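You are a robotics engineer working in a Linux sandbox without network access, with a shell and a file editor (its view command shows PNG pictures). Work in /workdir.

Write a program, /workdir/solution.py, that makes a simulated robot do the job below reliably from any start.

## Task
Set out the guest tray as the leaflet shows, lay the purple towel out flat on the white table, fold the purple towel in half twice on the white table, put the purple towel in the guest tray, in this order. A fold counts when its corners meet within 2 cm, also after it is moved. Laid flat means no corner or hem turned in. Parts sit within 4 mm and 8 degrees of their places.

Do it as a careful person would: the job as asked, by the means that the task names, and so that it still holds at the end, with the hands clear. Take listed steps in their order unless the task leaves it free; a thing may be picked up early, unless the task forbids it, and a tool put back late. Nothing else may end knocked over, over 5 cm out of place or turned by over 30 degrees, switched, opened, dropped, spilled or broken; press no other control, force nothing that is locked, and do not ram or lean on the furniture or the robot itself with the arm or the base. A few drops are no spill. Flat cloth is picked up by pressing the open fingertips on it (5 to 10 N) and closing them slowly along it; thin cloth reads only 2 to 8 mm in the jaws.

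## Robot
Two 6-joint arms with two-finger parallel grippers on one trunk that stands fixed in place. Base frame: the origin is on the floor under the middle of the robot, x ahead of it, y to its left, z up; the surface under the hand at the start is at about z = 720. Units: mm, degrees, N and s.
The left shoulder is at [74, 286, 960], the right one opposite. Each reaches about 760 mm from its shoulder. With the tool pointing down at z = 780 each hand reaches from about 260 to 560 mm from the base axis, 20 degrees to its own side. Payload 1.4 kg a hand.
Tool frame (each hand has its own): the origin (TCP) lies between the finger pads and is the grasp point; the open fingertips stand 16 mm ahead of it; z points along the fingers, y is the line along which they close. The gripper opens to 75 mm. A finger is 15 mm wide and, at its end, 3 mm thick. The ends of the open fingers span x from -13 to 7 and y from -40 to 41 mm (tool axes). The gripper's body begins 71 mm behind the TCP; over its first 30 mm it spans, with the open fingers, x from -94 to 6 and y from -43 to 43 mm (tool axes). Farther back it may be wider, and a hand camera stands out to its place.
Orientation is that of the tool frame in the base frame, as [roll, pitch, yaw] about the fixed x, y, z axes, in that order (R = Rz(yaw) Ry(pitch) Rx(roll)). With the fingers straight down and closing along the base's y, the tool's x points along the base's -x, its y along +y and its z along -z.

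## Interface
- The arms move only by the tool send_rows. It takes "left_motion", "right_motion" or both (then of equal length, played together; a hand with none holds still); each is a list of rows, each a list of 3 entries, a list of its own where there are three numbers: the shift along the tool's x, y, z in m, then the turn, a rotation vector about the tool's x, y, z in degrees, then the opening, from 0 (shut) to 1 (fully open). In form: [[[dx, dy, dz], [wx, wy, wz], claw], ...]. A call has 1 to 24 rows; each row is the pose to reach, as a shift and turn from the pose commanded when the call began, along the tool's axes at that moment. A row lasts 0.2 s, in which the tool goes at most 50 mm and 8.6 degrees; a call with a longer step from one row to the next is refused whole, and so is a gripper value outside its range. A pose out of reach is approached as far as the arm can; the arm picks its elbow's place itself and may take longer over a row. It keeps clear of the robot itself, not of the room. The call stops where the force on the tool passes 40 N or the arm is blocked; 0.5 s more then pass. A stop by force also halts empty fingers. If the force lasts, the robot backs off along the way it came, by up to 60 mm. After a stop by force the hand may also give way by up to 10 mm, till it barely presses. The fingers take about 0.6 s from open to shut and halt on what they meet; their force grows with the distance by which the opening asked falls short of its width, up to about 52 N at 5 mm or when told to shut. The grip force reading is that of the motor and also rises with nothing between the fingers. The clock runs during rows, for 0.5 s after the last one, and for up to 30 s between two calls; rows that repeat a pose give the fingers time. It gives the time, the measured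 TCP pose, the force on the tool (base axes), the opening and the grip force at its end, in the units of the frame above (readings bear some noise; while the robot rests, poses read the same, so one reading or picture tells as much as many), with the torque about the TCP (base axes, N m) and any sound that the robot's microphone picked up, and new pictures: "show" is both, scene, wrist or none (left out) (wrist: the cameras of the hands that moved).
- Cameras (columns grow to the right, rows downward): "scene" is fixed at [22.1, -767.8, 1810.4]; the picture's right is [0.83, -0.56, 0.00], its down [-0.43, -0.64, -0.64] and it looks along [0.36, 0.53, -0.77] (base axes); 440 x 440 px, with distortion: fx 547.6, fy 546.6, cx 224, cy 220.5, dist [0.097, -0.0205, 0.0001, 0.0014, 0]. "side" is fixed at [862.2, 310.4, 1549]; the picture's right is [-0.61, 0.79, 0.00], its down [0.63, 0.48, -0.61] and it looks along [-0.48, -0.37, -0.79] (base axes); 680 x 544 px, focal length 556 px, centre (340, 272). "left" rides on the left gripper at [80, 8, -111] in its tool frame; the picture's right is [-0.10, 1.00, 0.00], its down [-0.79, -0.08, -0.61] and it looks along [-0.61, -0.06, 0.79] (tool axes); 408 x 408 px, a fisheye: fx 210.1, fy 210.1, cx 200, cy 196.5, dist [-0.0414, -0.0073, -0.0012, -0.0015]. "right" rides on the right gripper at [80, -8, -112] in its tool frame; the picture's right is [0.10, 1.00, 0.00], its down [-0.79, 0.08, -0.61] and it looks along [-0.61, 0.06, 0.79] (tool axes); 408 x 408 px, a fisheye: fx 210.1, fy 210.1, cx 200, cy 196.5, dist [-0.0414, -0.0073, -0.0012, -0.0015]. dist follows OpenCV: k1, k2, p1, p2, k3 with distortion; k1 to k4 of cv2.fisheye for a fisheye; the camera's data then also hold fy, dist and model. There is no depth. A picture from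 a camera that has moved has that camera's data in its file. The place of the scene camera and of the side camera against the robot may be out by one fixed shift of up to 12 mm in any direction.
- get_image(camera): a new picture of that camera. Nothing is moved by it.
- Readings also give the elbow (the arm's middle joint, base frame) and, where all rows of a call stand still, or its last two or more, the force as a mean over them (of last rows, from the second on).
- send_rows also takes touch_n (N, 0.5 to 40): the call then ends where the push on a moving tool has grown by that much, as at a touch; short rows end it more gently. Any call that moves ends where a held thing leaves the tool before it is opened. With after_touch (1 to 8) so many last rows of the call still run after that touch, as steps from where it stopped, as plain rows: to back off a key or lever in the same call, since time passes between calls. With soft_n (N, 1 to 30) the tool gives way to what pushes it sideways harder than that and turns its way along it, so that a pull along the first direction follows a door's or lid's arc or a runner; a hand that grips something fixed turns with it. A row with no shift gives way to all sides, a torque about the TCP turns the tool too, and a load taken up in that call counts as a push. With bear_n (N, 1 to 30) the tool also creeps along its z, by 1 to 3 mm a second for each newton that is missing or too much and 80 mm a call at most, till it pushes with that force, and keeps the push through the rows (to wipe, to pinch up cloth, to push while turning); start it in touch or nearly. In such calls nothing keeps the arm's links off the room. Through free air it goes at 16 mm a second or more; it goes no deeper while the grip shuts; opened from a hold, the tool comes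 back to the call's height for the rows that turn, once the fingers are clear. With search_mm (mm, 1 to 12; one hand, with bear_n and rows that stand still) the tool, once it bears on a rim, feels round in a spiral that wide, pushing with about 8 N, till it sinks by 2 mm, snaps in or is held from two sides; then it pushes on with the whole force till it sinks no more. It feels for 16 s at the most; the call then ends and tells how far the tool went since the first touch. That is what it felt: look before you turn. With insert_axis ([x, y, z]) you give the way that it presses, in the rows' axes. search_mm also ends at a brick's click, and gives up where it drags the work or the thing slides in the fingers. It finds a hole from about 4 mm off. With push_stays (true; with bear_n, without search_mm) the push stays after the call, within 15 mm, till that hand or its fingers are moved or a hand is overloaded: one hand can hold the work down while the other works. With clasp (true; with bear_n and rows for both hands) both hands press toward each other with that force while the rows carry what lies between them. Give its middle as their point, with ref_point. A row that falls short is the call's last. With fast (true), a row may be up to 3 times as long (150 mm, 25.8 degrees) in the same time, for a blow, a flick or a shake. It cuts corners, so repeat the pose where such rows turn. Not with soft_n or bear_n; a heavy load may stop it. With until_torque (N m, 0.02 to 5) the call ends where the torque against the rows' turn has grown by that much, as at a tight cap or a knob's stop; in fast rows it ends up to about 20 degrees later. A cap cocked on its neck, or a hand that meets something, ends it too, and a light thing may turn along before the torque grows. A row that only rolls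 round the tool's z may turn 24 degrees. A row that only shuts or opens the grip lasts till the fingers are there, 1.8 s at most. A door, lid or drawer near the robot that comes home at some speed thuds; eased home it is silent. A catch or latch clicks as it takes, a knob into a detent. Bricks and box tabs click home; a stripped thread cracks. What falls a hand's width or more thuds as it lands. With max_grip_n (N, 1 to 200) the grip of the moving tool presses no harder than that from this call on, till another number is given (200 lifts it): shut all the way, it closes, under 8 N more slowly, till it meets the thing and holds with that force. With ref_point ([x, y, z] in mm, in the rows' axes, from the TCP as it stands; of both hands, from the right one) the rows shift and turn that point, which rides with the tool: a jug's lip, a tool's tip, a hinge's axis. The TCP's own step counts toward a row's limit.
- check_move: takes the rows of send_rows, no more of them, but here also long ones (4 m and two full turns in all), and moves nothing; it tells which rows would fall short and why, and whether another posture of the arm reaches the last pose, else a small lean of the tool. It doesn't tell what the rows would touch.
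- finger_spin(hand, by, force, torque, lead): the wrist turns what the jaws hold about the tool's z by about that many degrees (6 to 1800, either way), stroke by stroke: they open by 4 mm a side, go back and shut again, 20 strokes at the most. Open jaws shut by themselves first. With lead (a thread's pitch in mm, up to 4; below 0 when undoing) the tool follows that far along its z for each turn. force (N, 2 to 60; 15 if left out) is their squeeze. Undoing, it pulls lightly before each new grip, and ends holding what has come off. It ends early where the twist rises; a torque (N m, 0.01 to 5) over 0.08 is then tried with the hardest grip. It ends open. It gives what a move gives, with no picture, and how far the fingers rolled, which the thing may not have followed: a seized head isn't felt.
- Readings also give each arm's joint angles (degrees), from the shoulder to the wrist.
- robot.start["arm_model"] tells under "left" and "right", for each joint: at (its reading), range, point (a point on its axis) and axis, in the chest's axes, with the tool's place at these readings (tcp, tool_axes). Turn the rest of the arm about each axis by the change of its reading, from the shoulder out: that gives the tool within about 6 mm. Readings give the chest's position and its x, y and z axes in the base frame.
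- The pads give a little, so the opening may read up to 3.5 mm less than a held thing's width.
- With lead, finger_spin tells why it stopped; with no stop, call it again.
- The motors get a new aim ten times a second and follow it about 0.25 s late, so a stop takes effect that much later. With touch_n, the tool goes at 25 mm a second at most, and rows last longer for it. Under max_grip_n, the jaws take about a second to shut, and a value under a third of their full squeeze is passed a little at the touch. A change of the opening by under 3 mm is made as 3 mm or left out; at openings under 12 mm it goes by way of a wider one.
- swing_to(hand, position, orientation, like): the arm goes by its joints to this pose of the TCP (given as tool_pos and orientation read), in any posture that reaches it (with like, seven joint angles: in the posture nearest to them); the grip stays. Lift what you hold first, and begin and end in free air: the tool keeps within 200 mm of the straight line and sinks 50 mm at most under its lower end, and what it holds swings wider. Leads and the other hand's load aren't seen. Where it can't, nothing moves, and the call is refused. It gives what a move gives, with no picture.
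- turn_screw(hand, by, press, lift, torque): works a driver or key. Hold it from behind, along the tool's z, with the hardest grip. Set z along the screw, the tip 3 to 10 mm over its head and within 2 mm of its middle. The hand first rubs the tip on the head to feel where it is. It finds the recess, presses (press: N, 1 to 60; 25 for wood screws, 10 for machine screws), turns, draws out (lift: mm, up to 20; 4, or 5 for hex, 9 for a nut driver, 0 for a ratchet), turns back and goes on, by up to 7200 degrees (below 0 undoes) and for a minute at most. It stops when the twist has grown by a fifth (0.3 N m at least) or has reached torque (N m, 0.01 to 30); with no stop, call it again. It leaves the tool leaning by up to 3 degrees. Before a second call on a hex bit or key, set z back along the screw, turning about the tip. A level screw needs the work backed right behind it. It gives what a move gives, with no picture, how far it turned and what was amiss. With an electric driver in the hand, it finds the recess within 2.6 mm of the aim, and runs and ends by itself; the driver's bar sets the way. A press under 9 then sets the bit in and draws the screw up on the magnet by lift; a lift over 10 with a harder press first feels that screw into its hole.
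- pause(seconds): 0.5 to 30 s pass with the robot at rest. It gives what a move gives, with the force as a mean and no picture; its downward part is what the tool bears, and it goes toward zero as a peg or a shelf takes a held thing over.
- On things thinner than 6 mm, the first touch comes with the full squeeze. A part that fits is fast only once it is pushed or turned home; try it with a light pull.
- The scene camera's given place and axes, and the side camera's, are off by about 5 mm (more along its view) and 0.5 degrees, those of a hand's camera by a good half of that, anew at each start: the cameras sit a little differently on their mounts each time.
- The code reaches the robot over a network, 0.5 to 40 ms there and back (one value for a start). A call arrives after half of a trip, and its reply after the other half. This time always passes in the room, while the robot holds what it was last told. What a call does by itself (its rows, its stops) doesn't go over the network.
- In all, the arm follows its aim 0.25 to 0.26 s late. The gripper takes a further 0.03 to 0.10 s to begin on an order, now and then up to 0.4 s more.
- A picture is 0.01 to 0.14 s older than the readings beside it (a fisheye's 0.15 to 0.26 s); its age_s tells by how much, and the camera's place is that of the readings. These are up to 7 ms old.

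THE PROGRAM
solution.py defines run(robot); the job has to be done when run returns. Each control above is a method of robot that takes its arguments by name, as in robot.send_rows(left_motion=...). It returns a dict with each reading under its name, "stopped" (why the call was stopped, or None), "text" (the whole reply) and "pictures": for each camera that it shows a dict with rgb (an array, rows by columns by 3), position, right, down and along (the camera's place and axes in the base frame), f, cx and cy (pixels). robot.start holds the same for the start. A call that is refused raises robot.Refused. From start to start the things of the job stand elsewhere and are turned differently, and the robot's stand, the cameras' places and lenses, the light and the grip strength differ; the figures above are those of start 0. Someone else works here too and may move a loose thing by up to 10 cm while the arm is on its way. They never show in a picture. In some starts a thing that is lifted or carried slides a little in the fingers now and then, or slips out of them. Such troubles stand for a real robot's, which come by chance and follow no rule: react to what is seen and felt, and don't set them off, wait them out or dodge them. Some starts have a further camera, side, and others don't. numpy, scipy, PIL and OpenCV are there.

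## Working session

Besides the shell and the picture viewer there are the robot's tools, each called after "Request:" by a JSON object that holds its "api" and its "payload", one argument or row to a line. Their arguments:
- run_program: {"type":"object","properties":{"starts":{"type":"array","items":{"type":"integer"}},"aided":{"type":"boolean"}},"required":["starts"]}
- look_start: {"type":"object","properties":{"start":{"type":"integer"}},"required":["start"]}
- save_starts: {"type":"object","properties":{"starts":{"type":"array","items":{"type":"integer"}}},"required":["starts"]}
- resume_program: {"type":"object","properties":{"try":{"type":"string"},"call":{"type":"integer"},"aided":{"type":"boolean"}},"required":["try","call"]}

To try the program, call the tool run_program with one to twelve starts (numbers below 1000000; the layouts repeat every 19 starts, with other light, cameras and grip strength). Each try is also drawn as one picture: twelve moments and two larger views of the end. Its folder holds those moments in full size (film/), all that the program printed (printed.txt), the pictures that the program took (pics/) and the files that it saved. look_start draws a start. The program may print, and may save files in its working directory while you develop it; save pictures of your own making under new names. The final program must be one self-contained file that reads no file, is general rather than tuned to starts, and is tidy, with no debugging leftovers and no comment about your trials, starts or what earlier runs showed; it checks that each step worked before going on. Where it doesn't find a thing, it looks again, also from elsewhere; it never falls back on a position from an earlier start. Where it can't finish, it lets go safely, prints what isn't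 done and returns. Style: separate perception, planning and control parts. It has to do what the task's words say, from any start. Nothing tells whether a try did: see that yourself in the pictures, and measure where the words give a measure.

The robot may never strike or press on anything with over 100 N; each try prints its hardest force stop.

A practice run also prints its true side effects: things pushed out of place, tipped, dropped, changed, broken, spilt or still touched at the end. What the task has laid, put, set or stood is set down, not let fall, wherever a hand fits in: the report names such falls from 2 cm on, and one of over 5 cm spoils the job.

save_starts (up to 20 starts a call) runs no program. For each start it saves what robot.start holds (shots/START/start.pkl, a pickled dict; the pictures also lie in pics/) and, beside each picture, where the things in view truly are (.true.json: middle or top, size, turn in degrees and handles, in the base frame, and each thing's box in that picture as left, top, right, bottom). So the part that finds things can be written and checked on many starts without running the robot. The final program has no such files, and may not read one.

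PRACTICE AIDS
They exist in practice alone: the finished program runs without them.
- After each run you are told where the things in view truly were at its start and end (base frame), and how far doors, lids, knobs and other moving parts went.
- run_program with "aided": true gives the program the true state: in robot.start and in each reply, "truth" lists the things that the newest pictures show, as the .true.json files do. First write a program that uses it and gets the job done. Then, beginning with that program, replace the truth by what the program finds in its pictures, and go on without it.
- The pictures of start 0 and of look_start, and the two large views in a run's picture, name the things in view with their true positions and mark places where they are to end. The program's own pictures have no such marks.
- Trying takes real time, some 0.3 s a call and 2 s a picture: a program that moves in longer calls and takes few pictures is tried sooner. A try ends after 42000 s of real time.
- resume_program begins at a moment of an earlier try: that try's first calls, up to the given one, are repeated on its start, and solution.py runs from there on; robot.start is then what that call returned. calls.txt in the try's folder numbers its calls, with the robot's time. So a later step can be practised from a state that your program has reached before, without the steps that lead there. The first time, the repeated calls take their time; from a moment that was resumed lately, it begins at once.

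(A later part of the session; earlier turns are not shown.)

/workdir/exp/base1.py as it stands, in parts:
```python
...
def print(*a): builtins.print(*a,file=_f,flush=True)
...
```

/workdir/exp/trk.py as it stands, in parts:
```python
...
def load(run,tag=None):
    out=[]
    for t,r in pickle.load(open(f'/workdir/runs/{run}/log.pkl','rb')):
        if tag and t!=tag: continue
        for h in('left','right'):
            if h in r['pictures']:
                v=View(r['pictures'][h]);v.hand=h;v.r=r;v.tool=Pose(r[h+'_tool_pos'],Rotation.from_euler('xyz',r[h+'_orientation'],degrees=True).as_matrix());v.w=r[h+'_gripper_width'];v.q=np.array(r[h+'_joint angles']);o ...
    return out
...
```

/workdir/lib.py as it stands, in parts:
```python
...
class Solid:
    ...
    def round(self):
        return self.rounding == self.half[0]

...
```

```bash
cd /workdir; cat src/m_towel.py
```

```text
# =============================================================================
# The job: the towel
# =============================================================================

PULL_PRESS = 5.0
TOUCH_PRESS = 2.0
PRESSED_LAYER = 3.0


class TowelWork:
    """The left hand looks at the towel and draws it over the table; both hands fold and carry it.

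    `towel` is its outline as it was last seen.
    """

    def __init__(self, body, scene):
        self.body, self.scene = body, scene
        self.left, self.right = body.left, body.right
        self.towel = None

    def place(self):
        return Workplace(self.scene.board)

    # The steps

    def lay_flat(self):
        trace("variant", self.place.board_side)  #dev
        self.park_right()
        for _ in range(8):
            self.survey(1)
            pulls = flattening_pulls(self.towel, self.place)
            if not pulls:
                return
            self.draw(next((pull for pull in pulls if pull.room(self.left.model) > 3), pulls[-1]), 1)
        raise Trouble("the towel doesn't lie flat")

    def fold_twice(self):
        self.stage("FLAT")  #dev
        self.fold(FirstFold, TOWEL_LENGTH / 2, TOWEL_WIDTH)
        self.stage("FOLD1")  #dev
        self.turn(next_turn, 2)
        self.stage("TURNED")  #dev
        self.fold(SecondFold, TOWEL_WIDTH / 2, TOWEL_LENGTH / 2)

    def put_in_tray(self):
        self.stage("FOLD2")  #dev
        self.turn(next_stack_turn, 4)
        self.stage("STACKED")  #dev
        carry = self.take_edge(lambda: Carry(self.towel, self.place, self.bay, self.left, self.right))
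        self.note("held")  #dev
        self.go(carry.way_over(), stride=22, swing=6, dwell=2)
        self.note("over")  #dev
        self.go(carry.way_down(), stride=14, swing=5, dwell=1)
        self.note("down")  #dev
        self.press(carry.at_rest(), PULL_PRESS)
        self.spread(carry.at_rest(carry.follow), carry.opening)
        self.rise(carry.arms, 110)
        self.scene.bay_taken = True
        self.part_hands()
        self.stage("END")  #dev
        self.check_bay()

    def let_go(self):
        """Lowers what the fingers still have, opens them, and takes the hands up."""
        arms = [self.left, self.right]
        holding = [arm for arm in arms if arm.aim.opening == 0 and arm.width > 1.5]
        if holding:
            self.body.shift(holding, UP * (TRAY_TOP - min(arm.tip[2] for arm in holding)), touch_n=8.0)
            self.body.jaws(holding, 50)
        for arm in arms:
            arm.move(Pose(np.maximum(arm.pose.p, (300, -np.inf, 880)), arm.pose.R), stride=20, press=0)

    # Looking

    @property
    def bay(self):
        return self.scene.tray @ Pose(at_height(BAY, TRAY_FLOOR))

    def survey(self, layers):
        """The left hand looks at the towel from above; once more from higher up if need be."""
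        arm, views = self.left, []
        for z, sideways in ((930, 0), (990, 50), (990, -50)):
            for x in sorted(self.place.viewpoints[layers], key=lambda x: abs(x - arm.pose.p[0])):
                y = self.place.middle + (30 if layers < 2 else 0) + sideways
                self.go({arm: [in_reach(arm.model, (x, y, z), 0.0)]}, opening=0, dwell=2)
                views.append(self.scene.look(arm))
            self.towel = find_towel(ClothSight(*views), TABLE + layers * LAYER, *self.place.bounds)
            if self.towel is not None:
                trace("survey", self.towel.corners.astype(int).tolist(), self.towel.lengths, self.towel.widths, truth=True)  #dev
                return
        raise Trouble("the towel isn't found")

    def find_corners(self, edge, ends):
        """Each hand looks closely at the corner that it is to pinch; tells whether any was seen."""
        seen = False
        for end in ends:
            corner = ClothSight(end.arm.picture()).corner(end.corner, -edge.inward(end), edge.side(end), edge.top, 22.0, edge.hems)
            trace("corner", end.corner, corner, truth=True)  #dev
            if corner is not None:
                end.corner, seen = corner, True
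        return seen

    def find_hems(self, carry):
        """The hand that is to pinch the hems looks how far the outermost one lies; tells whether it was seen."""
        end = carry.hem_end
        middle = end.corner - carry.side(end) * end.inset
        beyond = ClothSight(end.arm.picture()).hems_beyond(middle, carry.way, carry.top)
        trace("hems", end.corner, beyond and round(beyond, 1), truth=True)  #dev
        end.corner = end.corner + carry.way * (beyond or 0.0)
        return beyond is not None

    def look_closely(self, edge, ends):
        if isinstance(edge, Carry):
            return edge.hem_end not in ends or self.find_hems(edge)
        return self.find_corners(edge, ends)

    def find_goals(self, fold, reach):
        """Each hand looks at the corner that its own is to meet; gives what they saw."""
        sights = {}
        for end in fold.ends:
            sights[end] = ClothSight(end.arm.picture())
            corner = sights[end].corner(end.goal, fold.way, fold.side(end), fold.top, reach, fold.hems)
            trace("goal", end.goal, corner, truth=end is fold.ends[-1])  #dev
            if corner is not None:
                end.goal = corner
        fold.square_to_goals()
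        return sights

    def check_bay(self):
        arm, bay = self.right, self.bay
        self.go({arm: [in_reach(arm.model, bay.outward((30, -20, 190)), 20.0)]}, opening=0, dwell=2)
        towel = find_towel(ClothSight(self.scene.look(arm)), TRAY_FLOOR + 4 * LAYER, bay.p[:2] - 190, bay.p[:2] + 190)
        towel and trace("bay", towel.corners - bay.p[:2], towel.lengths, towel.widths)  #dev
        if towel is None or (np.abs(towel.corners - bay.p[:2]) > BAY_HALF + 15).any():
            raise Trouble("the towel isn't seen to lie in its bay")

    # Moving

    def go(self, goals, **options):
        ended = self.body.move(goals, **options)
        if ended and not ("out of reach" in ended and all(norm(arm.pose.p - own[-1].p) < 12 for arm, own in goals.items())):
            raise Trouble(f"a move ended early ({ended})")
        return ended

    def rise(self, arms, height, **options):
        self.go({arm: [arm.stand.shifted(UP * height)] for arm in arms}, **options)

    def park_right(self):
        arm = self.right
        back = arm.pose.p + at_height(unit((arm.model.base - arm.pose.p)[:2]) * 30, 0)
        up = in_reach(arm.model, at_height(back, max(back[2], 890)), swing_of(arm.model, arm.pose))
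        self.go({arm: [up] + way_between(arm.model, up, in_reach(arm.model, (330, self.place.board_side - 190, 920), 50.0))})

    def part_hands(self):
        left, right = self.left, self.right
        self.go({left: [in_reach(left.model, left.pose.p + vec(0, 140, 30), -90.0, 25.0)],
                 right: [in_reach(right.model, right.pose.p + vec(0, -50, 30), 90.0, 15.0)]})
        self.go({left: [in_reach(left.model, (330, self.place.board_side + 240, 930), 0.0)]})

    def press(self, poses, force):
        """Sets the fingertips down lightly at these poses, and then presses with about this force."""
        self.go({arm: [pose] for arm, pose in poses.items()}, rows=3, dwell=1, press=TOUCH_PRESS)
        trace("touched", *[(arm.tip, arm.force) for arm in poses])  #dev
        for _ in range(3):
            ended = self.go({arm: [at_level(pose, arm.pose.p[2] - 1)] for arm, pose in poses.items()}, rows=2, press=force)
            trace("pressed", *[(arm.tip, arm.force) for arm in poses])  #dev
            if ended or all(abs(arm.force[2] - force) < 2.5 or abs(arm.pose.p[2] - 1 - arm.stand.p[2]) < 1 for arm in poses):
                return

    # Drawing the towel over the table

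    def draw(self, pull, layers):
        arm = self.left
        touch = pull.poses(arm.model, TABLE + 2 * layers)[0]
        self.go({arm: [touch.shifted(UP * 70), touch.shifted(UP * 14)]}, opening=FULL_OPENING)
        self.press({arm: touch}, PULL_PRESS)
        z = TABLE + 2 * layers + arm.stand.p[2] - touch.p[2]
        ended = arm.move(*pull.poses(arm.model, z)[1:], stride=20, swing=4, dwell=1)
        trace("drawn", *[(s[0], round(s[1])) for s in (pull.stations[0], pull.stations[-1])], arm.tip, arm.force, "z", round(z))  #dev
        self.rise([arm], 12 if ended else 6, rows=2, press=0)
        self.rise([arm], 50)

    def turn(self, next_pull, layers):
        for leeway in (0, 0, 0, 0, 2, 4, 7, 10, 14):
            pull = next_pull(self.towel, self.place, leeway)
            if pull is None:
                return
            self.draw(pull, layers)
            self.survey(layers)
        raise Trouble("the towel doesn't come round")

    # Pinching

    def take_edge(self, plan):
        """Pinches the edge that plan() gives, wherever the towel is by then, and gives that edge."""
        edge = self.come_to(plan())
        if not self.look_closely(edge, edge.ends):
            self.rise(edge.arms, 60)
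            self.park_right()
            self.survey(edge.layers)
            edge = self.come_to(plan())
            self.look_closely(edge, edge.ends)
        if isinstance(edge, FirstFold):
            self.feel_table(edge)
        ends = edge.ends
        for _ in range(6):
            self.stand_on(edge, ends, edge.force)
            self.pinch(edge, ends)
            ends = [end for end in ends if end.arm.width < end.least]
            if not ends and isinstance(edge, Carry) and self.leaves_a_layer(edge):
                ends = [edge.hem_end]
            if not ends:
                return edge
            self.rise([end.arm for end in ends], -3, rows=2, press=PULL_PRESS)
            self.spread({end.arm: edge.pinch_pose(end) for end in ends}, edge.opening)
            self.look_closely(edge, ends)
            for end in ends:
                end.tilt = min(end.tilt + 3, 19.0)
        raise Trouble("the towel's edge isn't in the fingers")

    def come_to(self, edge):
        for end in reversed(edge.ends):
            self.go({end.arm: [edge.pinch_pose(end).shifted(UP * 80)]}, opening=edge.opening)
        self.go({end.arm: [edge.pinch_pose(end).shifted(UP * 30)] for end in edge.ends}, dwell=2)
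        return edge

    def stand_on(self, edge, ends, force):
        poses = {end.arm: edge.pinch_pose(end) for end in ends}
        self.go({arm: [pose.shifted(UP * 12)] for arm, pose in poses.items()}, rows=2)
        self.body.settle({arm: pose.shifted(UP * 12) for arm, pose in poses.items()}, tolerance=2.0, tries=1)
        self.press(poses, force)

    def feel_table(self, edge):
        """The cameras see the corners aslant, so they place them well only once the hands have felt how high they are."""
        self.stand_on(edge, edge.ends, edge.force)
        for arm in edge.arms:
            trace("touch", arm.side, round(arm.tip[2], 1), arm.force)  #dev
            if arm.force[2] > 4:
                arm.learn_touch(TABLE + PRESSED_LAYER)
        self.rise(edge.arms, 7, rows=2, press=0)
        self.go({end.arm: [edge.pinch_pose(end).shifted(UP * 30)] for end in edge.ends}, dwell=2)
        self.find_corners(edge, edge.ends)

    def leaves_a_layer(self, carry):
        """Lifts a little to see if one of the hems stays on the table; if so, the others are laid back on it."""
        self.go({arm: way[:1] for arm, way in carry.way_over().items()}, stride=15, swing=6, dwell=2)
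        share = np.nanmean(np.r_[ClothSight(self.left.picture()).purple(carry.under_hems(), TABLE + LAYER), 0.0])
        trace("peeled", round(share * 100), carry.hem_end.arm.width, truth=True)  #dev
        if share < 0.35 and carry.hem_end.arm.width >= carry.hem_end.least:
            return False
        self.go({end.arm: [end.pinched] for end in carry.ends}, stride=15, swing=6, dwell=1)
        return True

    def pinch(self, edge, ends):
        """Shuts the pressed fingertips slowly along the cloth."""
        goals, stood = {end.arm: [edge.shut_pose(end)] for end in ends}, {end: end.arm.tip[:2] for end in ends}
        for _ in range(3):
            rows = max(2, round(max(arm.aim.opening for arm in goals) / edge.pace))
            if not self.body.move(goals, rows=rows, dwell=1, opening=0, press=edge.force):
                break
            for arm in goals:
                arm.aim.opening = arm.width
        trace("pinched", *[(arm.tip, arm.force, arm.width) for arm in goals])  #dev
        for end in ends:
            end.spot, end.tuck = end.arm.tip[:2], end.arm.width
            end.crept = (stood[end] - end.spot) @ edge.side(end)
        self.body.shift(list(goals), UP * 4, rows=2, opening=0, press=0)
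        for end in ends:
            end.pinched = end.arm.pose

    def spread(self, poses, opening):
        """Undoes a pinch: the fingers open while they press, back to where they stood, and rise."""
        self.go({arm: [at_level(pose, arm.stand.p[2])] for arm, pose in poses.items()}, rows=7, dwell=1, opening=opening)
        trace("spread", *[(arm.tip, arm.force) for arm in poses])  #dev
        self.rise(list(poses), 7, rows=2, press=0)
        self.go({arm: [pose.shifted(UP * 32)] for arm, pose in poses.items()}, dwell=2)

    # Folding

    def fold(self, kind, length, width):
        """Makes a fold of this kind, after which the towel has to be about so long and wide."""
        fold = self.take_edge(lambda: kind(self.towel, self.left, self.right))
        self.go(fold.raised(self.towel.middle), stride=24, swing=6, dwell=2)
        self.find_goals(fold, 45.0)
        self.go({end.arm: fold.arc(end) for end in fold.ends}, stride=22, swing=6, dwell=2)
        sights = self.find_goals(fold, 26.0)
        if kind is FirstFold:
            self.line_up_stripes(fold, sights)
        lows = {end.arm: fold.pose(end, end.short, 15.5) for end in fold.ends}
        self.go({arm: [pose] for arm, pose in lows.items()}, rows=3, dwell=2)
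        self.body.settle(lows, tolerance=2.0, tries=1)
        trace("low", *[(arm.pose.p - pose.p) for arm, pose in lows.items()])  #dev
        self.unroll(fold)
        self.park_right()
        self.survey(2 * fold.layers)
        if np.abs(np.r_[self.towel.lengths - length, self.towel.widths - width]).max() > 45:
            raise Trouble("the towel isn't folded in half")

    def line_up_stripes(self, fold, sights):
        """Draws the hovering hem on till the stripes of its layer are nearly over those of the lower one."""
        for tries_left in (2, 1, 0):
            missing = {end: fold.shortfall(end, self.stripe_distance(fold, end, sights[end])) for end in fold.ends}
            trace("short", *[(round(missing[end], 1), round(fold.to_go(end))) for end in fold.ends])  #dev
            short = {end: fold.to_go(end) - np.clip(missing[end], -8, 20) for end in fold.ends}
            if max(missing.values()) < 8 or not tries_left:
                break
            self.go({end.arm: [fold.pose(end, short[end] + max(3.0, -missing[end]), fold.hover)] for end in fold.ends}, rows=2, dwell=1)
            sights = self.find_goals(fold, 14.0)
        for end in fold.ends:
            end.short += short[end]

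    def stripe_distance(self, fold, end, sight):
        """From the goal to the upper layer's second stripe behind its hem; the fold's loop tells which one that is."""
        inside = end.goal - fold.side(end) * 45
        loop = sight.edge(inside - fold.way * fold.length / 2, -fold.way, 60.0, fold.top + 3, 30.0)
        expected = 2 * STRIPE_PITCH + (1.6 * (4 - loop.beyond(inside) - fold.length / 2) if loop else 15)
        stripe = sight.stripe(inside - fold.way * expected, fold.way, 60.0, fold.top + 6, 24.0)
        return stripe and stripe.beyond(inside)

    def unroll(self, fold):
        """Opens the fingers with the trailing one at rest, then lets that one sweep the tuck open."""
        self.go({arm: [arm.pose.shifted(at_height(fold.way * 22, 4))] for arm in fold.arms}, rows=4, dwell=1, opening=44)
        self.go({arm: [arm.pose.shifted(at_height(fold.way * fold.sweep, up)) for up in (22, 110)] for arm in fold.arms}, stride=20)
    def note(self, tag):  #dev
        L, R = self.left, self.right; L.picture(); trace(tag, R.tip, R.width, L.tip, L.width, L.force, R.force, truth=True)  #dev
    def stage(self, tag):  #dev
        REC[0].towel(tag); tag in ('FLAT', 'FOLD1', 'TURNED', 'FOLD2', 'STACKED') and REC[0].state(self.body, self.scene)  #dev
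```

```bash
cd /workdir; cat t162.py; echo ------; cat t163.py; echo -----; python t163.py | tail -40; cat t45.py
```

```text
import sys,re,glob,pickle,numpy as np,itertools
from lib import *
np.set_printoptions(precision=2,suppress=True,linewidth=220)
V=lambda l:[np.array(eval(x),float) for x in re.findall(r'(?<![\[,])\[-?\d+,-?\d+(?:,-?\d+)?\]',l.split('TRUE')[0])]
T=lambda l:np.array(eval(re.search(r'TRUE (\[\[.*?\]\])',l)[1]),float)
N=lambda l:int(re.match(r'#(\d+)',l)[1])
def stream(fn):
    f=open(fn,'rb')
    while True:
        try: yield pickle.load(f)
        except Exception: return
rows=[]
for run0 in sys.argv[1:]:
  for d in sorted(glob.glob(f'runs/{run0}_start*')):
    out=open(f'{d}/out.txt').read()
    a=re.search(r'#(\d+) .*TOWEL FLAT (\[\[.*?\]\])',out);b=re.search(r'#(\d+) .*TOWEL FOLD1 (\[\[.*?\]\])',out)
    if not b: continue
    F=np.array(eval(b[2]),float);F0=np.array(eval(a[2]),float);S=out[a.start():b.start()].split('\n')
    left=unit((F[1]-F[0])[:2]);way=-left_of(left);left0=unit((F0[1]-F0[0])[:2])
    P=[l for l in S if ' pinched ' in l]
    if len(P)>1: continue
    L=[{k:v for k,v in x[2].items() if k!='pictures'} for x in stream(d+'/log.pkl')]
    w=[float(x) for x in re.findall(r'\] (\S+) \|',P[0])];Cn=[l for l in S if ' corner ' in l];G=[l for l in S if ' goal ' in l];low=[l for l in S if ' low ' in l][0]
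    Q={s:[(x['n'],Pose(*x['hand'])) for x in stream(d+'/views.pkl') if x['side']==s and int(a[1])<x['n']<int(b[1])] for s in('right','left')}
    r=dict(id=run0+d[-3:],a=(F[2]-F[1])[:2]@left,b=(F[3]-F[0])[:2]@left,wR=w[0],wL=w[1],y=F[0,1],x=F[0,0],head=heading(way),head0=heading(left0)-90,n=len(G)/2,uR=(F[3]-F[0])[:2]@way,uL=(F[2]-F[1])[:2]@way)
    pr=V([l for l in S if ' pressed ' in l][-1]);p=V(P[0]);tipat={}
    for s,side,k,own,goal,sg in(('R','right',0,3,0,1),('L','left',1,2,1,-1)):
        gs=G[k::2];ts=[T(l) for l in G[1::2]];n0,hov=Q[side][2:2+len(gs)][-1]
        rd=lambda n:read_pose(L[n],side).outward(UP*FINGERTIP)
        nh=max(n for n in range(n0) if side+'_tool_pos' in L[n])
        tip=hov.outward(UP*FINGERTIP)+rd(N(low))-rd(nh);tipat[s]=tip
        r['open'+s]=sg*(rd(N(low)+1)-rd(N(low)))[:2]@left
        r['openu'+s]=(rd(N(low)+1)-rd(N(low)))[:2]@way
        r['z'+s]=tip[2]
        r['inst'+s]=sg*(p[2*k][:2]-F0[own,:2])@left0
        r['inse'+s]=sg*(p[2*k][:2]-V(Cn[-2+k])[-1])@left0
        r['bite'+s]=(p[2*k][:2]-V(Cn[-2+k])[-1])@-left_of(left0)
        r['creep'+s]=sg*(p[2*k]-pr[2*k])[:2]@left0
        r['F'+s]=p[2*k+1][2];r['pz'+s]=p[2*k][2]
        r['tipe'+s]=sg*(tip[:2]-V(gs[-1])[-1])@left
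        r['gerr'+s]=sg*(V(gs[-1])[-1]-ts[-1][goal,:2])@left
        r['g01'+s]=sg*(V(gs[-1])[-1]-V(gs[0])[-1])@left
        r['low'+s]=sg*V(low)[k][:2]@left
        l=lambda q:np.degrees(np.arcsin(q.R[:2,2]@left))
        r['lean'+s]=l(hov);r['lean0'+s]=l(Q[side][1][1])
        r['h'+s]=sg*(hov.outward(UP*FINGERTIP)[:2]-ts[-1][own,:2])@left
        r['hz'+s]=ts[-1][own,2]-hov.outward(UP*FINGERTIP)[2]
    r['gspan']=norm(V(G[-1])[-1]-V(G[-2])[-1]);r['cspan']=norm(V(Cn[-1])[-1]-V(Cn[-2])[-1])
    rows.append(r)
pickle.dump(rows,open('tmp/f1.pkl','wb'));print(len(rows))
------
import pickle,numpy as np,itertools
np.set_printoptions(precision=2,suppress=True,linewidth=220)
rows=pickle.load(open('tmp/f1.pkl','rb'));K=[k for k in rows[0] if k!='id'];M=np.array([[r[k] for k in K] for r in rows])
print({k:f'{m:.1f}±{s:.1f}' for k,m,s in zip(K,M.mean(0),M.std(0))})
known=[k for k in K if k not in('a','b','uR','uL') and k[:-1] not in('inst','gerr','h','hz')]
def forward(t,cands,base,n=5):
    y=M[:,K.index(t)];cols=list(base)
    def loo(cols):
        X=np.c_[np.ones(len(y)),M[:,[K.index(c) for c in cols]]];H=X@np.linalg.pinv(X);return ((y-H@y)/(1-np.diag(H))).std(),np.linalg.lstsq(X,y,rcond=None)[0]
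    print(t,y.std().round(2),cols,*loo(cols))
    for _ in range(n):
        c=min((c for c in cands if c not in cols),key=lambda c:loo(cols+[c])[0]);cols.append(c);s,co=loo(cols);print('  ',cols,round(s,2),co)
forward('b',known,['tipeR'],6);forward('a',known,['tipeL'],5);forward('b',[k for k in K if k not in 'ab'],['tipeR'],6)
-----
{'a': '-5.0±3.6', 'b': '14.3±3.5', 'wR': '5.7±1.8', 'wL': '4.7±2.0', 'y': '64.3±59.2', 'x': '512.2±8.4', 'head': '1.3±2.7', 'head0': '0.5±2.3', 'n': '3.7±0.5', 'uR': '0.1±3.4', 'uL': '1.5±2.5', 'openR': '1.5±1.5', 'openuR': '24.6±2.4', 'zR': '742.5±1.9', 'instR': '34.1±2.5', 'inseR': '29.2±1.3', 'biteR': '16.8±1.3', 'creepR': '0.6±1.1', 'FR': '10.1±1.0', 'pzR': '725.9±1.3', 'tipeR': '47.7±1.9', 'gerrR': '-1.6±1.7', 'g01R': '-4.0±1.6', 'lowR': '0.3±0.9', 'leanR': '21.2±6.7', 'lean0R': '11.9±0.6', 'hR': '24.7±4.5', 'hzR': '-8.1±4.7', 'openL': '-0.7±0.7', 'openuL': '23.1±1.1', 'zL': '741.0±0.9', 'instL': '18.6±2.3', 'inseL': '20.2±0.8', 'biteL': '18.6±1.9', 'creepL': '0.5±0.7', 'FL': '10.2±1.4', 'pzL': '723.0±0.4', 'tipeL': '21.6±0.7', 'gerrL': '1.5±2.9', 'g01L': '5.6±2.1', 'lowL': '0.1±0.7', 'leanL': '0.1±0.1', 'lean0L': '0.1±0.2', 'hL': '9.9±3.6', 'hzL': '17.1±4.6', 'gspan': '269.9±3.4', 'cspan': '271.8±3.7'}
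b 3.51 ['tipeR'] 3.569754188351503 [5.11 0.19]
   ['tipeR', 'cspan'] 3.31 [-97.34   0.2    0.38]
   ['tipeR', 'cspan', 'gspan'] 3.01 [-45.55   0.34   0.7   -0.55]
   ['tipeR', 'cspan', 'gspan', 'inseR'] 2.87 [-19.16   0.42   0.64  -0.52  -0.72]
   ['tipeR', 'cspan', 'gspan', 'inseR', 'g01L'] 2.72 [ 9.68  0.43  0.74 -0.71 -0.8  -0.51]
   ['tipeR', 'cspan', 'gspan', 'inseR', 'g01L', 'pzL'] 2.61 [-1449.51     0.36     0.79    -0.71    -0.73    -0.53     2.  ]
   ['tipeR', 'cspan', 'gspan', 'inseR', 'g01L', 'pzL', 'head'] 2.58 [-1286.48     0.37     0.81    -0.77    -0.73    -0.68     1.79     0.22]
a 3.64 ['tipeL'] 3.600376124154698 [21.33 -1.22]
   ['tipeL', 'wL'] 3.39 [19.35 -0.98 -0.69]
   ['tipeL', 'wL', 'gspan'] 3.21 [-65.95  -1.15  -0.74   0.33]
   ['tipeL', 'wL', 'gspan', 'inseL'] 3.16 [-79.08  -1.12  -0.67   0.31   0.89]
   ['tipeL', 'wL', 'gspan', 'inseL', 'creepL'] 3.02 [-98.53  -0.89  -0.72   0.33   1.41  -1.63]
   ['tipeL', 'wL', 'gspan', 'inseL', 'creepL', 'biteL'] 2.98 [-114.23   -0.86   -0.76    0.32    1.84   -1.73    0.4 ]
b 3.51 ['tipeR'] 3.569754188351503 [5.11 0.19]
   ['tipeR', 'instR'] 3.18 [22.53  0.31 -0.68]
   ['tipeR', 'instR', 'gerrR'] 2.83 [23.92  0.5  -0.94  0.97]
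   ['tipeR', 'instR', 'gerrR', 'uR'] 2.34 [27.77  0.47 -1.    1.13  0.46]
   ['tipeR', 'instR', 'gerrR', 'uR', 'creepR'] 2.22 [31.25  0.48 -1.13  1.18  0.47  0.72]
   ['tipeR', 'instR', 'gerrR', 'uR', 'creepR', 'lowR'] 2.15 [21.98  0.72 -1.18  1.21  0.49  0.62 -0.86]
   ['tipeR', 'instR', 'gerrR', 'uR', 'creepR', 'lowR', 'cspan'] 2.12 [-22.87   0.68  -1.01   1.24   0.49   0.47  -0.79   0.15]
import sys,re,glob,numpy as np
def f(D): return str(np.round(D).astype(int).tolist()).replace(' ','').replace('],[','|').replace('[[','[').replace(']]',']')
rows=[];show=sys.argv[2].split(',') if len(sys.argv)>2 else ['FOLD2','STACKED','END']
for fn in glob.glob(f'runs/{sys.argv[1]}_start*/out.txt'):
    o=[fn.split('start')[1][:-8].rjust(3)];W=[]
    for l in open(fn):
        if 'CRASH' in l or 'STOPPED' in l: o.append(l[-40:].strip())
        if ' pinched ' in l: W.append('/'.join(re.findall(r'\] (\S+) \|',l)))
        m=re.search(r'TOWEL (\w+) (\[\[.*?\]\])',l)
        if not m: continue
        C=np.array(eval(m[2]),float)
        if m[1]=='FOLD1':
            v=(C[1]-C[0])[:2];v/=np.linalg.norm(v);A=np.array([[v[1],-v[0],0],[v[0],v[1],0],[0,0,1]]).T
            o.append('w'+','.join(W)+' 1:'+f(np.array([C[2]-C[1],C[3]-C[0]])@A));W=[]
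        elif m[1] in show:
            D=C[[1,2,3,0]]-C[1]
            D=D if m[1]!='FOLD2' else np.c_[-D[:,1],D[:,0],D[:,2]]
            H=np.linalg.norm(D[:,None,:2]-D[None,:,:2],axis=2)
            o.append(('w'+','.join(W)+' ')*bool(W)+m[1][0]+f(D[1:])+f'={H.max():.0f}');W=[]
    rows.append(' '.join(o))
print('(u hemward, v outward, z) bottom to top');print(*sorted(rows),sep='\n')
```

```bash
cd /workdir; cat src/z_run.py; cat build.py; cat exp/whole.py; cat exp/e43.py; cat exp/dev.py
```

```text
# =============================================================================
# The job as a whole
# =============================================================================


def run(robot):
    body = Body(robot)
    scene = Scene(body)
    tray, towel = TrayWork(body, scene), TowelWork(body, scene)
    steps = [("finding the tray", scene.get_ready, None),
             ("setting out the tray", tray.set_out, tray.let_go),
             ("laying the towel flat", towel.lay_flat, towel.let_go),
             ("folding the towel twice", towel.fold_twice, towel.let_go),
             ("putting the towel in the tray", towel.put_in_tray, towel.let_go),
             ("checking the tray", tray.set_out, tray.let_go)]
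    for done, (name, step, let_go) in enumerate(steps):
        try:
            step()
        except (Trouble, robot.Refused) as trouble:
            print(f"Stopped at {name}: {trouble}. Not done: {', '.join(name for name, _, _ in steps[done:])}.")
            trace("STOPPED", name, trouble)  #dev
            with contextlib.suppress(Trouble, robot.Refused):
                if let_go:
                    let_go()
            return
    print("The tray is set out, and the towel lies folded in it.")
import glob,sys
def source(final=False):
    text=''.join(open(f).read() for f in sorted(glob.glob('/workdir/src/*.py')))
    return ''.join(l for l in text.splitlines(True) if not(final and l.rstrip().endswith('#dev')))
if __name__=='__main__':
    open('/workdir/lib.py','w').write(source()+'\ndef trace(*a,**k): pass\n')
    if len(sys.argv)>1: open('/workdir/solution.py','w').write(source(True) if sys.argv[1]=='final' else source()+'\n\n'+open('/workdir/exp/dev.py').read()+'\n\n'+open(sys.argv[1]).read())
_check = TrayWork.check_seat; _done = []
def check_seat(w, part):
    _check(w, part)
    want = {247: 'soap', 251: 'soap', 257: 'soap', 249: 'lid', 255: 'lid'}.get(START)
    if part.name == want and not _done:
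        _done.append(1); w.placed.remove(part.base); trace('FORCED', part.base.name)
        if want == 'lid': part.base.pose = w.seat_of(part.base)
TrayWork.check_seat = check_seat
# ---------------------------------------------------------------- development harness
import os, pickle, builtins, traceback, copy
real_run = run
np.set_printoptions(precision=1, suppress=True, linewidth=220)
START = int(os.getcwd().split('start')[-1].split('_')[0]) if 'start' in os.getcwd() else 0
VARIANT = START // 19
_out = open('out.txt', 'w') if 'runs' in os.getcwd() else None
def say(*a): builtins.print(*a, file=_out, flush=True)
def wall():
    open('.t', 'w').write('x'); return os.stat('.t').st_mtime
class Recorder:
    def __init__(s, robot):
        s.robot = robot; s.start = robot.start; s.Refused = robot.Refused; s.truth = {}; s.raw = {}; s.scene = s.frame = s.view = None; s.fv = open('views.pkl', 'wb'); s.n = 0; s.t0 = wall(); s.f = open('log.pkl', 'wb'); s.clock = 0
        s.keep('start', {}, robot.start)
    def keep(s, name, kw, res):
        for t in res.get('truth', []): s.raw[t['name']] = t
        if getattr(s.scene, 'centred', 0) and s.frame is None and 'bamboo guest tray' in s.raw:
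            t = s.raw['bamboo guest tray']; s.frame = s.scene.tray @ on_floor(t['centre'], t['yaw'] + 90).inverse(); say('frame', s.scene.tray.p - at_height(t['centre'], 0), round(s.frame.yaw, 1))
        for k, t in s.raw.items():
            s.truth[k] = t if s.frame is None or 'centre' not in t else {**t, 'centre': s.frame.outward(t['centre']), 'yaw': t.get('yaw', 0) + s.frame.yaw, **({'own_corners': s.frame.outward(t['own_corners'])} if 'own_corners' in t else {})}
        s.clock = res.get('clock', s.clock); small = dict(res); s.flush_view()
        if name != 'start': small['pictures'] = {k: {**p, 'rgb': cv2.imencode('.jpg', np.asarray(p['rgb']), [cv2.IMWRITE_JPEG_QUALITY, 97, cv2.IMWRITE_JPEG_SAMPLING_FACTOR, cv2.IMWRITE_JPEG_SAMPLING_FACTOR_444])[1].ravel()} for k, p in res.get('pictures', {}).items()}
        pickle.dump((name, kw, small), s.f); s.f.flush(); return res
    def flush_view(s):
        if s.view is not None and s.scene is not None and s.scene.tray is not None:
            n, side, v, hand, tag, truth = s.view
            pickle.dump(dict(n=n, side=side, camera=(v.camera.p, v.camera.R), mount=(v.mount.p, v.mount.R), opening=v.opening, hand=(hand.p, hand.R), tag=tag, tray=(s.scene.tray.p, s.scene.tray.R), truth=truth), s.fv); s.fv.flush()
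        s.view = None
    def __getattr__(s, name):
        def call(**kw):
            s.n += 1
            res = s.keep(name, kw, getattr(s.robot, name)(**kw))
            odd = [f'{k}:{str(v)[:70]}' for k, v in res.items() if ('short' in k or 'sound' in k or 'reach' in k) and v]
            if res.get('stopped') or odd: say(f'   #{s.n} t={s.clock}', (res.get('stopped') or '')[:90], odd or '')
            return res
        return call
    def mark(s, *a): say(f'#{s.n} t={s.clock:.0f} w={wall() - s.t0:.0f}', *a)
    def state(s, body, scene):
        pickle.dump(dict(n=s.n, tray=(scene.tray.p, scene.tray.R), board=(scene.board.p, scene.board.R), truth=s.truth, start={k: v for k, v in s.start.items() if k != 'pictures'} | {'pictures': {k: {**p, 'rgb': None} for k, p in s.start['pictures'].items()}},
                         **{a.side: (a.aim.pose.p, a.aim.pose.R, a.aim.opening, a.aim.press, a.aim.slack, a.model.errors, a.model.sightings, a.mount.p, a.mount.R) for a in (body.left, body.right)}), open(f'state{s.n}.pkl', 'wb'))
    def towel(s, tag='', cam=None):
        if cam: s.get_image(camera=cam)
        if 'purple towel' not in s.truth: return s.mark('STAGE', tag)
        t = s.truth['purple towel']; C = np.array(t['own_corners'])
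        s.mark('TOWEL', tag, np.round(C).astype(int).tolist(), 'sides', np.linalg.norm(C - np.roll(C, -1, 0), axis=1).astype(int), 'top', t['top_z'], 'open', t['lies_open']); return C
REC = []
def fmt(a):
    if isinstance(a, (tuple, list)) and any(isinstance(b, np.ndarray) for b in a): return ' '.join(fmt(b) for b in a) + ' |'
    return str(np.round(a).astype(int).tolist()).replace(' ', '') if isinstance(a, np.ndarray) else str(a).replace(', ', ',')
NAMES={'shampoo bottle':'small shampoo bottle','conditioner bottle':'small conditioner bottle','body wash bottle':'small body wash bottle','lotion bottle':'small lotion bottle','soap dish':'china soap dish','soap':'guest soap','jar':'cotton pad jar','lid':'wooden jar lid'}
def trace(*a, truth=False, part=None):
    t = REC[0].truth.get('purple towel') if truth else None; more = ['TRUE', fmt(np.array(t['own_corners'])), t['lies_open']] if t else []
    if part is not None and NAMES[part.name] in REC[0].truth:
        q = REC[0].truth[NAMES[part.name]]; T = REC[0].truth['bamboo guest tray']['centre']; c = at_height(q['centre'], q['foot_top_z'][0])
        more = ['| err', fmt(part.pose.outward(UP * part.shape.height / 2) - q['centre']), 'seat', fmt(c - at_height(T, 0) - part.seat), 'tilt', q['tilt']]
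    REC[0].mark(*[fmt(round(b, 1) if isinstance(b, float) else b) for b in a], *more)
def keep_tags(rec, scene):
    tags = {}; look = scene.look
    def tagged(arm):
        v = look(arm); import sys; f = sys._getframe(2); w = f.f_locals.get('self'); p = f.f_locals.get('wanted') or f.f_locals.get('part') or getattr(w, 'load', None)
        if arm.side == 'right':
            tags[rec.n] = (f.f_code.co_name, p and p.name, v.camera.p, v.camera.R, v.mount.p, v.mount.R, v.opening, arm.pose.p, arm.pose.R, scene.tray.p, dict(rec.truth)); pickle.dump(tags, open('tags.pkl', 'wb'))
        return v
    scene.look = tagged
def begin(robot, teach=('left', 'right')):
    rec = Recorder(robot); REC[:] = [rec]; body = Body(rec); scene = Scene(body); L, R = body.left, body.right
    if rec.truth:
        t = rec.truth['bamboo guest tray']['centre']; scene.tray = on_floor(t); scene.board = scene.tray @ on_floor(BOARD_MIDDLE)
    rec.fake = getattr(type(robot), 'fake', False)
    if rec.fake: scene.sight_tray = lambda arm: True; scene.look = lambda arm: arm.picture()
    scene.get_ready()
    rec.mark('taught')
    return rec, body, scene, L, R
def resumed(robot, path):
    S = pickle.load(open(path, 'rb')); now = robot.start; rec = Recorder(robot); REC[:] = [rec]; rec.start = S['start']; rec.truth = {**S['truth'], **rec.truth}; rec.fake = False
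    body = Body(rec); scene = Scene(body); scene.tray = Pose(*S['tray']); scene.board = Pose(*S['board'])
    for a in (body.left, body.right):
        v = S[a.side]; a.aim = Aim(Pose(v[0], v[1]), v[2], slack=v[4]); a.model.errors, a.model.sightings, a.mount = v[5], v[6], Pose(v[7], v[8])
    body.pause(0.5)
    return rec, body, scene, body.left, body.right
_picture, _scene_init = Arm.picture, Scene.__init__
def picture(arm):
    import sys; v = _picture(arm); f = sys._getframe(1); tag = []
    while f and len(tag) < 5: tag.append(f.f_code.co_name); f = f.f_back
    if REC: REC[0].view = (REC[0].n, arm.side, v, arm.pose, tag, dict(REC[0].truth))
    return v
def scene_init(s, body): _scene_init(s, body); REC[0].scene = s
Arm.picture, Scene.__init__ = picture, scene_init
_centre = Scene.centre_on_robot
def centre(s): s.first = s.tray; _centre(s); s.centred = 1
Scene.centre_on_robot = centre
def whole(robot):
    rec = Recorder(robot); REC[:] = [rec]; rec.fake = getattr(type(robot), 'fake', False)
    if rec.fake: fake_all(rec)
    real_run(rec); rec.mark('DONE'); rec.flush_view()
def fake_all(rec):
    def ready(scene):
        scene.tray = on_floor(rec.truth['bamboo guest tray']['centre']); scene.board = scene.tray @ on_floor(BOARD_MIDDLE)
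    Scene.find_tray = ready; Scene.sight_tray = lambda s, arm: True; Scene.look = lambda s, arm: arm.picture()
    def true(p):
        t = rec.truth[NAMES[p.name]]; return on_floor(t['centre'], t['yaw'] + 90, t['foot_top_z'][0])
    G = globals(); G['locate'] = lambda p, *s: p.pose or true(p); G['fit_part'] = lambda s, p, pose, *a: Sighting(pose, 100, 100, .5)
    TrayWork.on_seat = lambda w, p, pose, *a: norm((pose.p - w.seat_of(p).p)[:2]) < 9; take = TrayWork.take
    def t(w, p, g):
        R = w.arm; jaws = R.jaws
        def j(o, **k): jaws(g.width); R.width = g.width
        R.jaws = j; take(w, p, g); R.jaws = jaws
    TrayWork.take = t
    if os.environ.get('NOPARTS'): TrayWork.set_out = lambda w: None
    seq = []
    def rect(c, hx, hy, h=0, hems=(True, False)): return Outline([np.array(c) + turned(vec(a * hx, b * hy), h) for a, b in ((1, -1), (1, 1), (-1, 1), (-1, -1))], 1, hems)
    def find(*a):
        if not seq:
            p = Workplace(rec.scene.board); C = np.array(rec.truth['purple towel']['own_corners'])[:, :2]
            seq.extend([Outline(C, 1, (True, False)), rect((p.near + 205, p.middle), 205, 135), rect((394, p.middle), 102, 135), rect((432, p.middle + 90), 102, 135, -43), rect(p.turned, 135, 102, 4, (False, True)),
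                        rect((392, p.turned[1]), 68, 102, 0, (False, True)), rect(p.stacked + 25, 68, 102, 38, (False, True)), rect(p.stacked + vec(*eval(os.environ.get('OFF', '0,0'))), 102, 68, p.stacked_heading + float(os.environ.get('DH', 0))), rect(rec.scene.tray.p[:2] + BAY, 102, 68)])
            if C[:2, 0].mean() < p.far - 30: seq.insert(1, rect((p.far - 120, p.middle), 120, 135))
        return seq.pop(0)
    G['find_towel'] = find; ClothSight.edge = ClothSight.stripe = lambda *a, **k: None; ClothSight.corner = lambda s, guess, *a: guess; ClothSight.hems_beyond = lambda *a: 0.0
def run(robot):
    try: globals().get('experiment', whole)(robot)
    except Exception: say('CRASH', *[l.split(', ', 1)[-1][:150] for l in traceback.format_exc().split('\n')[1:] if l.startswith('  File') or not l.startswith(' ')][-6:]); builtins.print('failed, see out.txt')
```

```bash
cd /workdir; cat > t164.py <<'E'
import pickle,numpy as np
rows=pickle.load(open('tmp/f1.pkl','rb'))
g=lambda k:np.array([r[k] for r in rows],float)
b,a=g('b'),g('a');d=g('gspan')-g('cspan')
print('d',d.mean(),d.std(),d.min(),d.max())
def fit(y,*c):
    X=np.c_[np.ones(len(y)),np.array(c).T];H=X@np.linalg.pinv(X);co=np.linalg.lstsq(X,y,rcond=None)[0];print(np.round(co,2),'loo',((y-H@y)/(1-np.diag(H))).std().round(2));return co
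fit(b,g('tipeR'),g('inseR'));fit(b,g('tipeR'),g('inseR'),d);fit(b,g('tipeR'),g('inseR'),d,g('wR'));fit(b,g('tipeR'),g('inseR'),d,g('g01L'));fit(b,g('tipeR'),g('inseR'),d,g('g01L'),g('wR'),g('leanR'))
fit(a,g('wL'));fit(a,g('wL'),d);fit(a,g('wL'),g('gspan'))
ids=np.array([r['id'][:3] for r in rows])
for i in sorted(set(ids)):
    m=ids==i;print(i,m.sum(),'b',b[m].mean().round(1),b[m].std().round(1),'b+.6d',(b+.6*d)[m].mean().round(1),(b+.6*d)[m].std().round(1),'d',d[m].mean().round(1),'tipe',g('tipeR')[m].mean().round(1),'inse',g('inseR')[m].mean().round(1),'a',a[m].mean().round(1))
for r in rows:
    if r['id'][:3]=='054':print(r['id'],round(r['b'],1),round(r['gspan']-r['cspan'],1),round(r['wR'],1),round(r['inseR'],1),round(r['tipeR'],1),round(r['uR'],1))
E
python t164.py; python t45.py 054; python t45.py 053
```

```text
d -1.8375164096576955 3.033606500444959 -9.362211354953502 4.915071876742445
[27.74  0.31 -0.97] loo 3.35
[14.03  0.44 -0.75 -0.59] loo 2.87
[13.86  0.44 -0.75 -0.59  0.02] loo 2.89
[18.61  0.44 -0.81 -0.74 -0.52] loo 2.69
[19.05  0.44 -0.83 -0.75 -0.57 -0.04  0.02] loo 2.75
[-1.6  -0.73] loo 3.43
[-0.84 -0.81  0.21] loo 3.42
[-83.91  -0.79   0.31] loo 3.29
047 12 b 12.4 3.7 b+.6d 11.3 2.7 d -1.7 tipe 45.3 inse 29.3 a -4.9
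048 12 b 13.4 3.3 b+.6d 12.6 3.4 d -1.4 tipe 47.4 inse 29.2 a -4.2
049 12 b 14.1 2.4 b+.6d 12.4 1.7 d -2.8 tipe 47.3 inse 29.2 a -4.1
050 12 b 14.0 2.2 b+.6d 12.9 2.4 d -1.7 tipe 47.8 inse 29.4 a -4.8
051 12 b 14.3 4.1 b+.6d 13.8 2.9 d -0.9 tipe 48.9 inse 29.3 a -3.9
052 12 b 16.5 3.9 b+.6d 15.3 3.0 d -1.9 tipe 49.9 inse 29.1 a -5.2
053 11 b 16.4 2.0 b+.6d 15.3 1.6 d -1.8 tipe 48.2 inse 29.3 a -7.6
054 12 b 13.5 3.6 b+.6d 12.0 3.1 d -2.4 tipe 46.9 inse 28.7 a -5.7
054247 14.9 -4.8 8.6 29.7 50.2 2.9
054248 14.9 -1.7 3.8 28.0 49.1 3.5
054249 13.0 -6.9 7.0 29.9 47.2 -1.8
054250 11.3 -0.2 8.1 28.4 45.9 1.7
054251 7.2 -0.2 4.1 29.9 46.4 -4.8
054254 16.0 -3.1 3.9 27.0 46.6 1.2
054255 12.2 -1.9 6.8 28.9 46.6 -5.5
054257 19.0 -2.8 6.8 27.1 43.0 0.2
054259 18.9 -3.9 4.0 27.7 45.4 2.3
054260 15.1 -3.2 8.2 27.7 46.5 -2.3
054261 11.0 0.7 6.1 30.6 47.6 -1.8
054263 8.1 -0.7 4.1 29.1 48.3 -2.7
(u hemward, v outward, z) bottom to top
247 w8.6/8.6 1:[2,-11,5|3,15,17] w7.5/7.9 F[3,-4,5|3,5,16|3,-15,20]=20 S[2,-4,5|-1,6,15|3,-12,20]=18 w10.8/11.9 E[-3,-3,6|-5,7,11|-3,-11,21]=18
248 w3.8/7.3 1:[-1,0,6|3,15,12] w7.3/7.3 F[-2,4,5|-4,10,12|-3,-3,22]=13 S[-4,4,4|-10,10,12|-3,-1,25]=14 w8.4/11.6 E[-5,5,4|-8,12,11|-6,3,20]=14
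249 w7.0/2.9 1:[2,-6,6|-2,13,12] w7.6/7.6 F[0,2,6|-1,2,14|1,-11,22]=13 S[-1,2,5|-2,2,14|-4,-11,21]=13 w12.7/9.1 E[-6,3,4|-4,4,12|-5,-2,18]=7
250 w8.1/8.1 1:[2,-13,6|2,11,15] w7.8/8.4 F[0,-11,6|1,-7,12|-1,-16,23]=16 S[-2,-11,6|-2,-6,11|-3,-17,22]=17 w12.2/11.6 E[-1,-8,6|2,-2,11|4,-9,17]=10
251 w4.1/6.0 1:[1,0,6|-5,7,14] w7.4/7.4 F[0,2,5|-9,40,0|10,-13,18]=56 S[1,2,5|5,43,0|5,-16,18]=59 w8.4/9.8 E[-1,9,4|-1,49,0|6,3,9]=49
254 w3.9/3.6 1:[0,-3,6|1,16,11] w7.0/9.0 F[0,0,6|-2,6,13|-4,-1,24]=7 S[-2,2,5|-6,6,12|-4,-1,28]=8 w8.7/12.6 E[-4,1,6|-7,8,12|-9,4,22]=11
255 w6.8/7.6 1:[4,-8,4|-6,12,13] w8.0/8.7 F[5,-4,4|-3,16,14|4,-2,23]=22 S[2,-4,5|-2,18,15|1,-2,23]=22 w9.9/8.4 E[-3,-1,5|-6,17,13|1,5,21]=18
257 w6.8/6.2 1:[2,-3,5|0,19,13] w7.9/8.2 F[3,0,5|2,4,11|2,2,19]=4 S[1,2,5|1,6,11|0,5,20]=6 w11.5/12.7 E[-2,6,5|2,8,10|4,11,17]=12
259 w4.0/2.9 1:[4,-5,5|2,19,13] w7.4/8.6 F[3,-1,5|3,-3,12|3,-9,24]=9 S[2,0,5|1,-2,11|1,-7,27]=7 w12.7/12.2 E[-5,6,3|0,3,11|-5,3,18]=8
260 w8.2/7.4 1:[2,-12,5|-2,15,14] w7.2/8.6 F[2,-7,5|-2,-3,13|-8,-3,23]=11 S[1,-7,5|-3,-3,13|-9,-3,23]=11 w12.2/9.5 E[-13,0,6|-7,9,16|-13,9,29]=16
261 w6.1/3.0 1:[-1,-5,6|-2,11,15] w7.4/8.6 F[-2,-2,6|-2,5,12|-2,-14,22]=19 S[-2,0,6|-2,8,11|-7,-12,22]=21 w12.0/9.0 E[2,13,12|3,21,19|5,5,32]=21
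263 w4.1/6.6 1:[-3,-2,11|-3,8,11] w7.7/7.8 F[-2,1,6|-5,10,16|-2,-6,23]=16 S[-2,1,6|-9,9,15|2,-6,26]=19 w11.6/11.2 E[-5,0,6|-7,9,16|-6,-4,20]=13
(u hemward, v outward, z) bottom to top
228 w7.2/6.1 1:[2,-7,6|4,16,14] w7.2/7.9 F[1,-1,6|8,-4,12|6,-11,22]=13 S[0,0,6|6,-1,12|8,-7,27]=11 w10.1/12.2 E[-7,-1,6|3,-3,9|-2,0,24]=10
230 w4.0/3.2 1:[-1,-1,7|1,18,13] w7.6/8.6 F[-4,4,6|3,3,10|-3,5,17]=7 S[-3,5,6|2,3,11|-2,6,17]=6 w12.2/11.5 E[-6,8,5|0,6,10|-3,12,14]=12
231 w6.4/7.4 1:[0,-6,6|-5,15,12] w7.0/8.5 F[1,-2,6|-5,-5,15|2,-18,23]=18 S[0,0,6|-6,-2,13|-1,-17,24]=17 w10.9/10.8 E[-7,8,4|-8,6,19|-5,-2,31]=11
232 w6.4/6.2 1:[5,-6,5|-3,15,15] w7.2/7.5 F[4,-1,5|-4,0,12|5,-16,22]=18 S[2,-1,5|-5,2,12|-1,-16,22]=18 w11.2/9.4 E[-2,3,5|-10,5,12|1,-6,15]=16
233 w6.3/5.9 1:[5,-14,5|2,18,14] w6.7/7.0 F[4,-9,6|7,-10,12|6,-13,24]=14 S[1,-10,6|2,-9,11|1,-12,23]=12 w11.8/10.7 E[-1,-3,6|6,-3,11|5,-2,21]=7
234 w3.9/7.5 1:[4,-14,5|7,20,12] w7.8/7.3 F[6,-11,5|6,-1,11|3,6,20]=17 S[2,-13,5|5,-3,11|4,4,20]=17 w11.4/11.4 E[9,-6,11|10,7,22|6,16,35]=22
236 w7.6/2.9 1:[5,-7,5|8,18,14] w7.9/8.3 F[5,-4,5|6,-3,11|-1,1,24]=8 S[3,-4,5|4,-3,11|2,-1,20]=5 w12.6/11.2 E[-3,1,5|3,2,11|1,7,20]=7
237 w4.2/8.6 1:[3,-13,5|4,17,10] w7.4/7.5 F[2,-10,6|3,-7,15|-3,-10,23]=10 S[4,-8,5|1,-3,15|-2,-3,24]=9 w8.5/11.7 E[-4,-7,6|-5,0,15|-7,2,22]=9
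238 w7.6/3.2 1:[1,-8,6|-4,17,14] w7.6/8.6 F[1,-3,5|-1,-3,12|0,-5,26]=5 S[0,-1,6|-2,0,12|0,-2,24]=3 w13.0/12.2 E[-4,4,4|1,2,10|4,3,15]=8
239 tray these aren't in their places: lid
243 w8.8/2.9 1:[-2,-2,6|-1,12,15] w7.1/8.3 F[-2,1,6|3,-5,12|-2,-13,23]=14 S[-3,2,5|1,-4,12|-6,-11,23]=13 w11.9/8.3 E[-4,3,5|5,-2,10|3,-7,21]=12
245 w3.9/3.3 1:[3,-5,5|2,16,14] w7.2/10.8 F[2,2,5|5,-3,11|-4,-11,24]=14 S[0,5,5|0,1,11|-10,-5,24]=14 w11.4/10.5 E[-3,10,8|3,3,14|-13,6,23]=16
```

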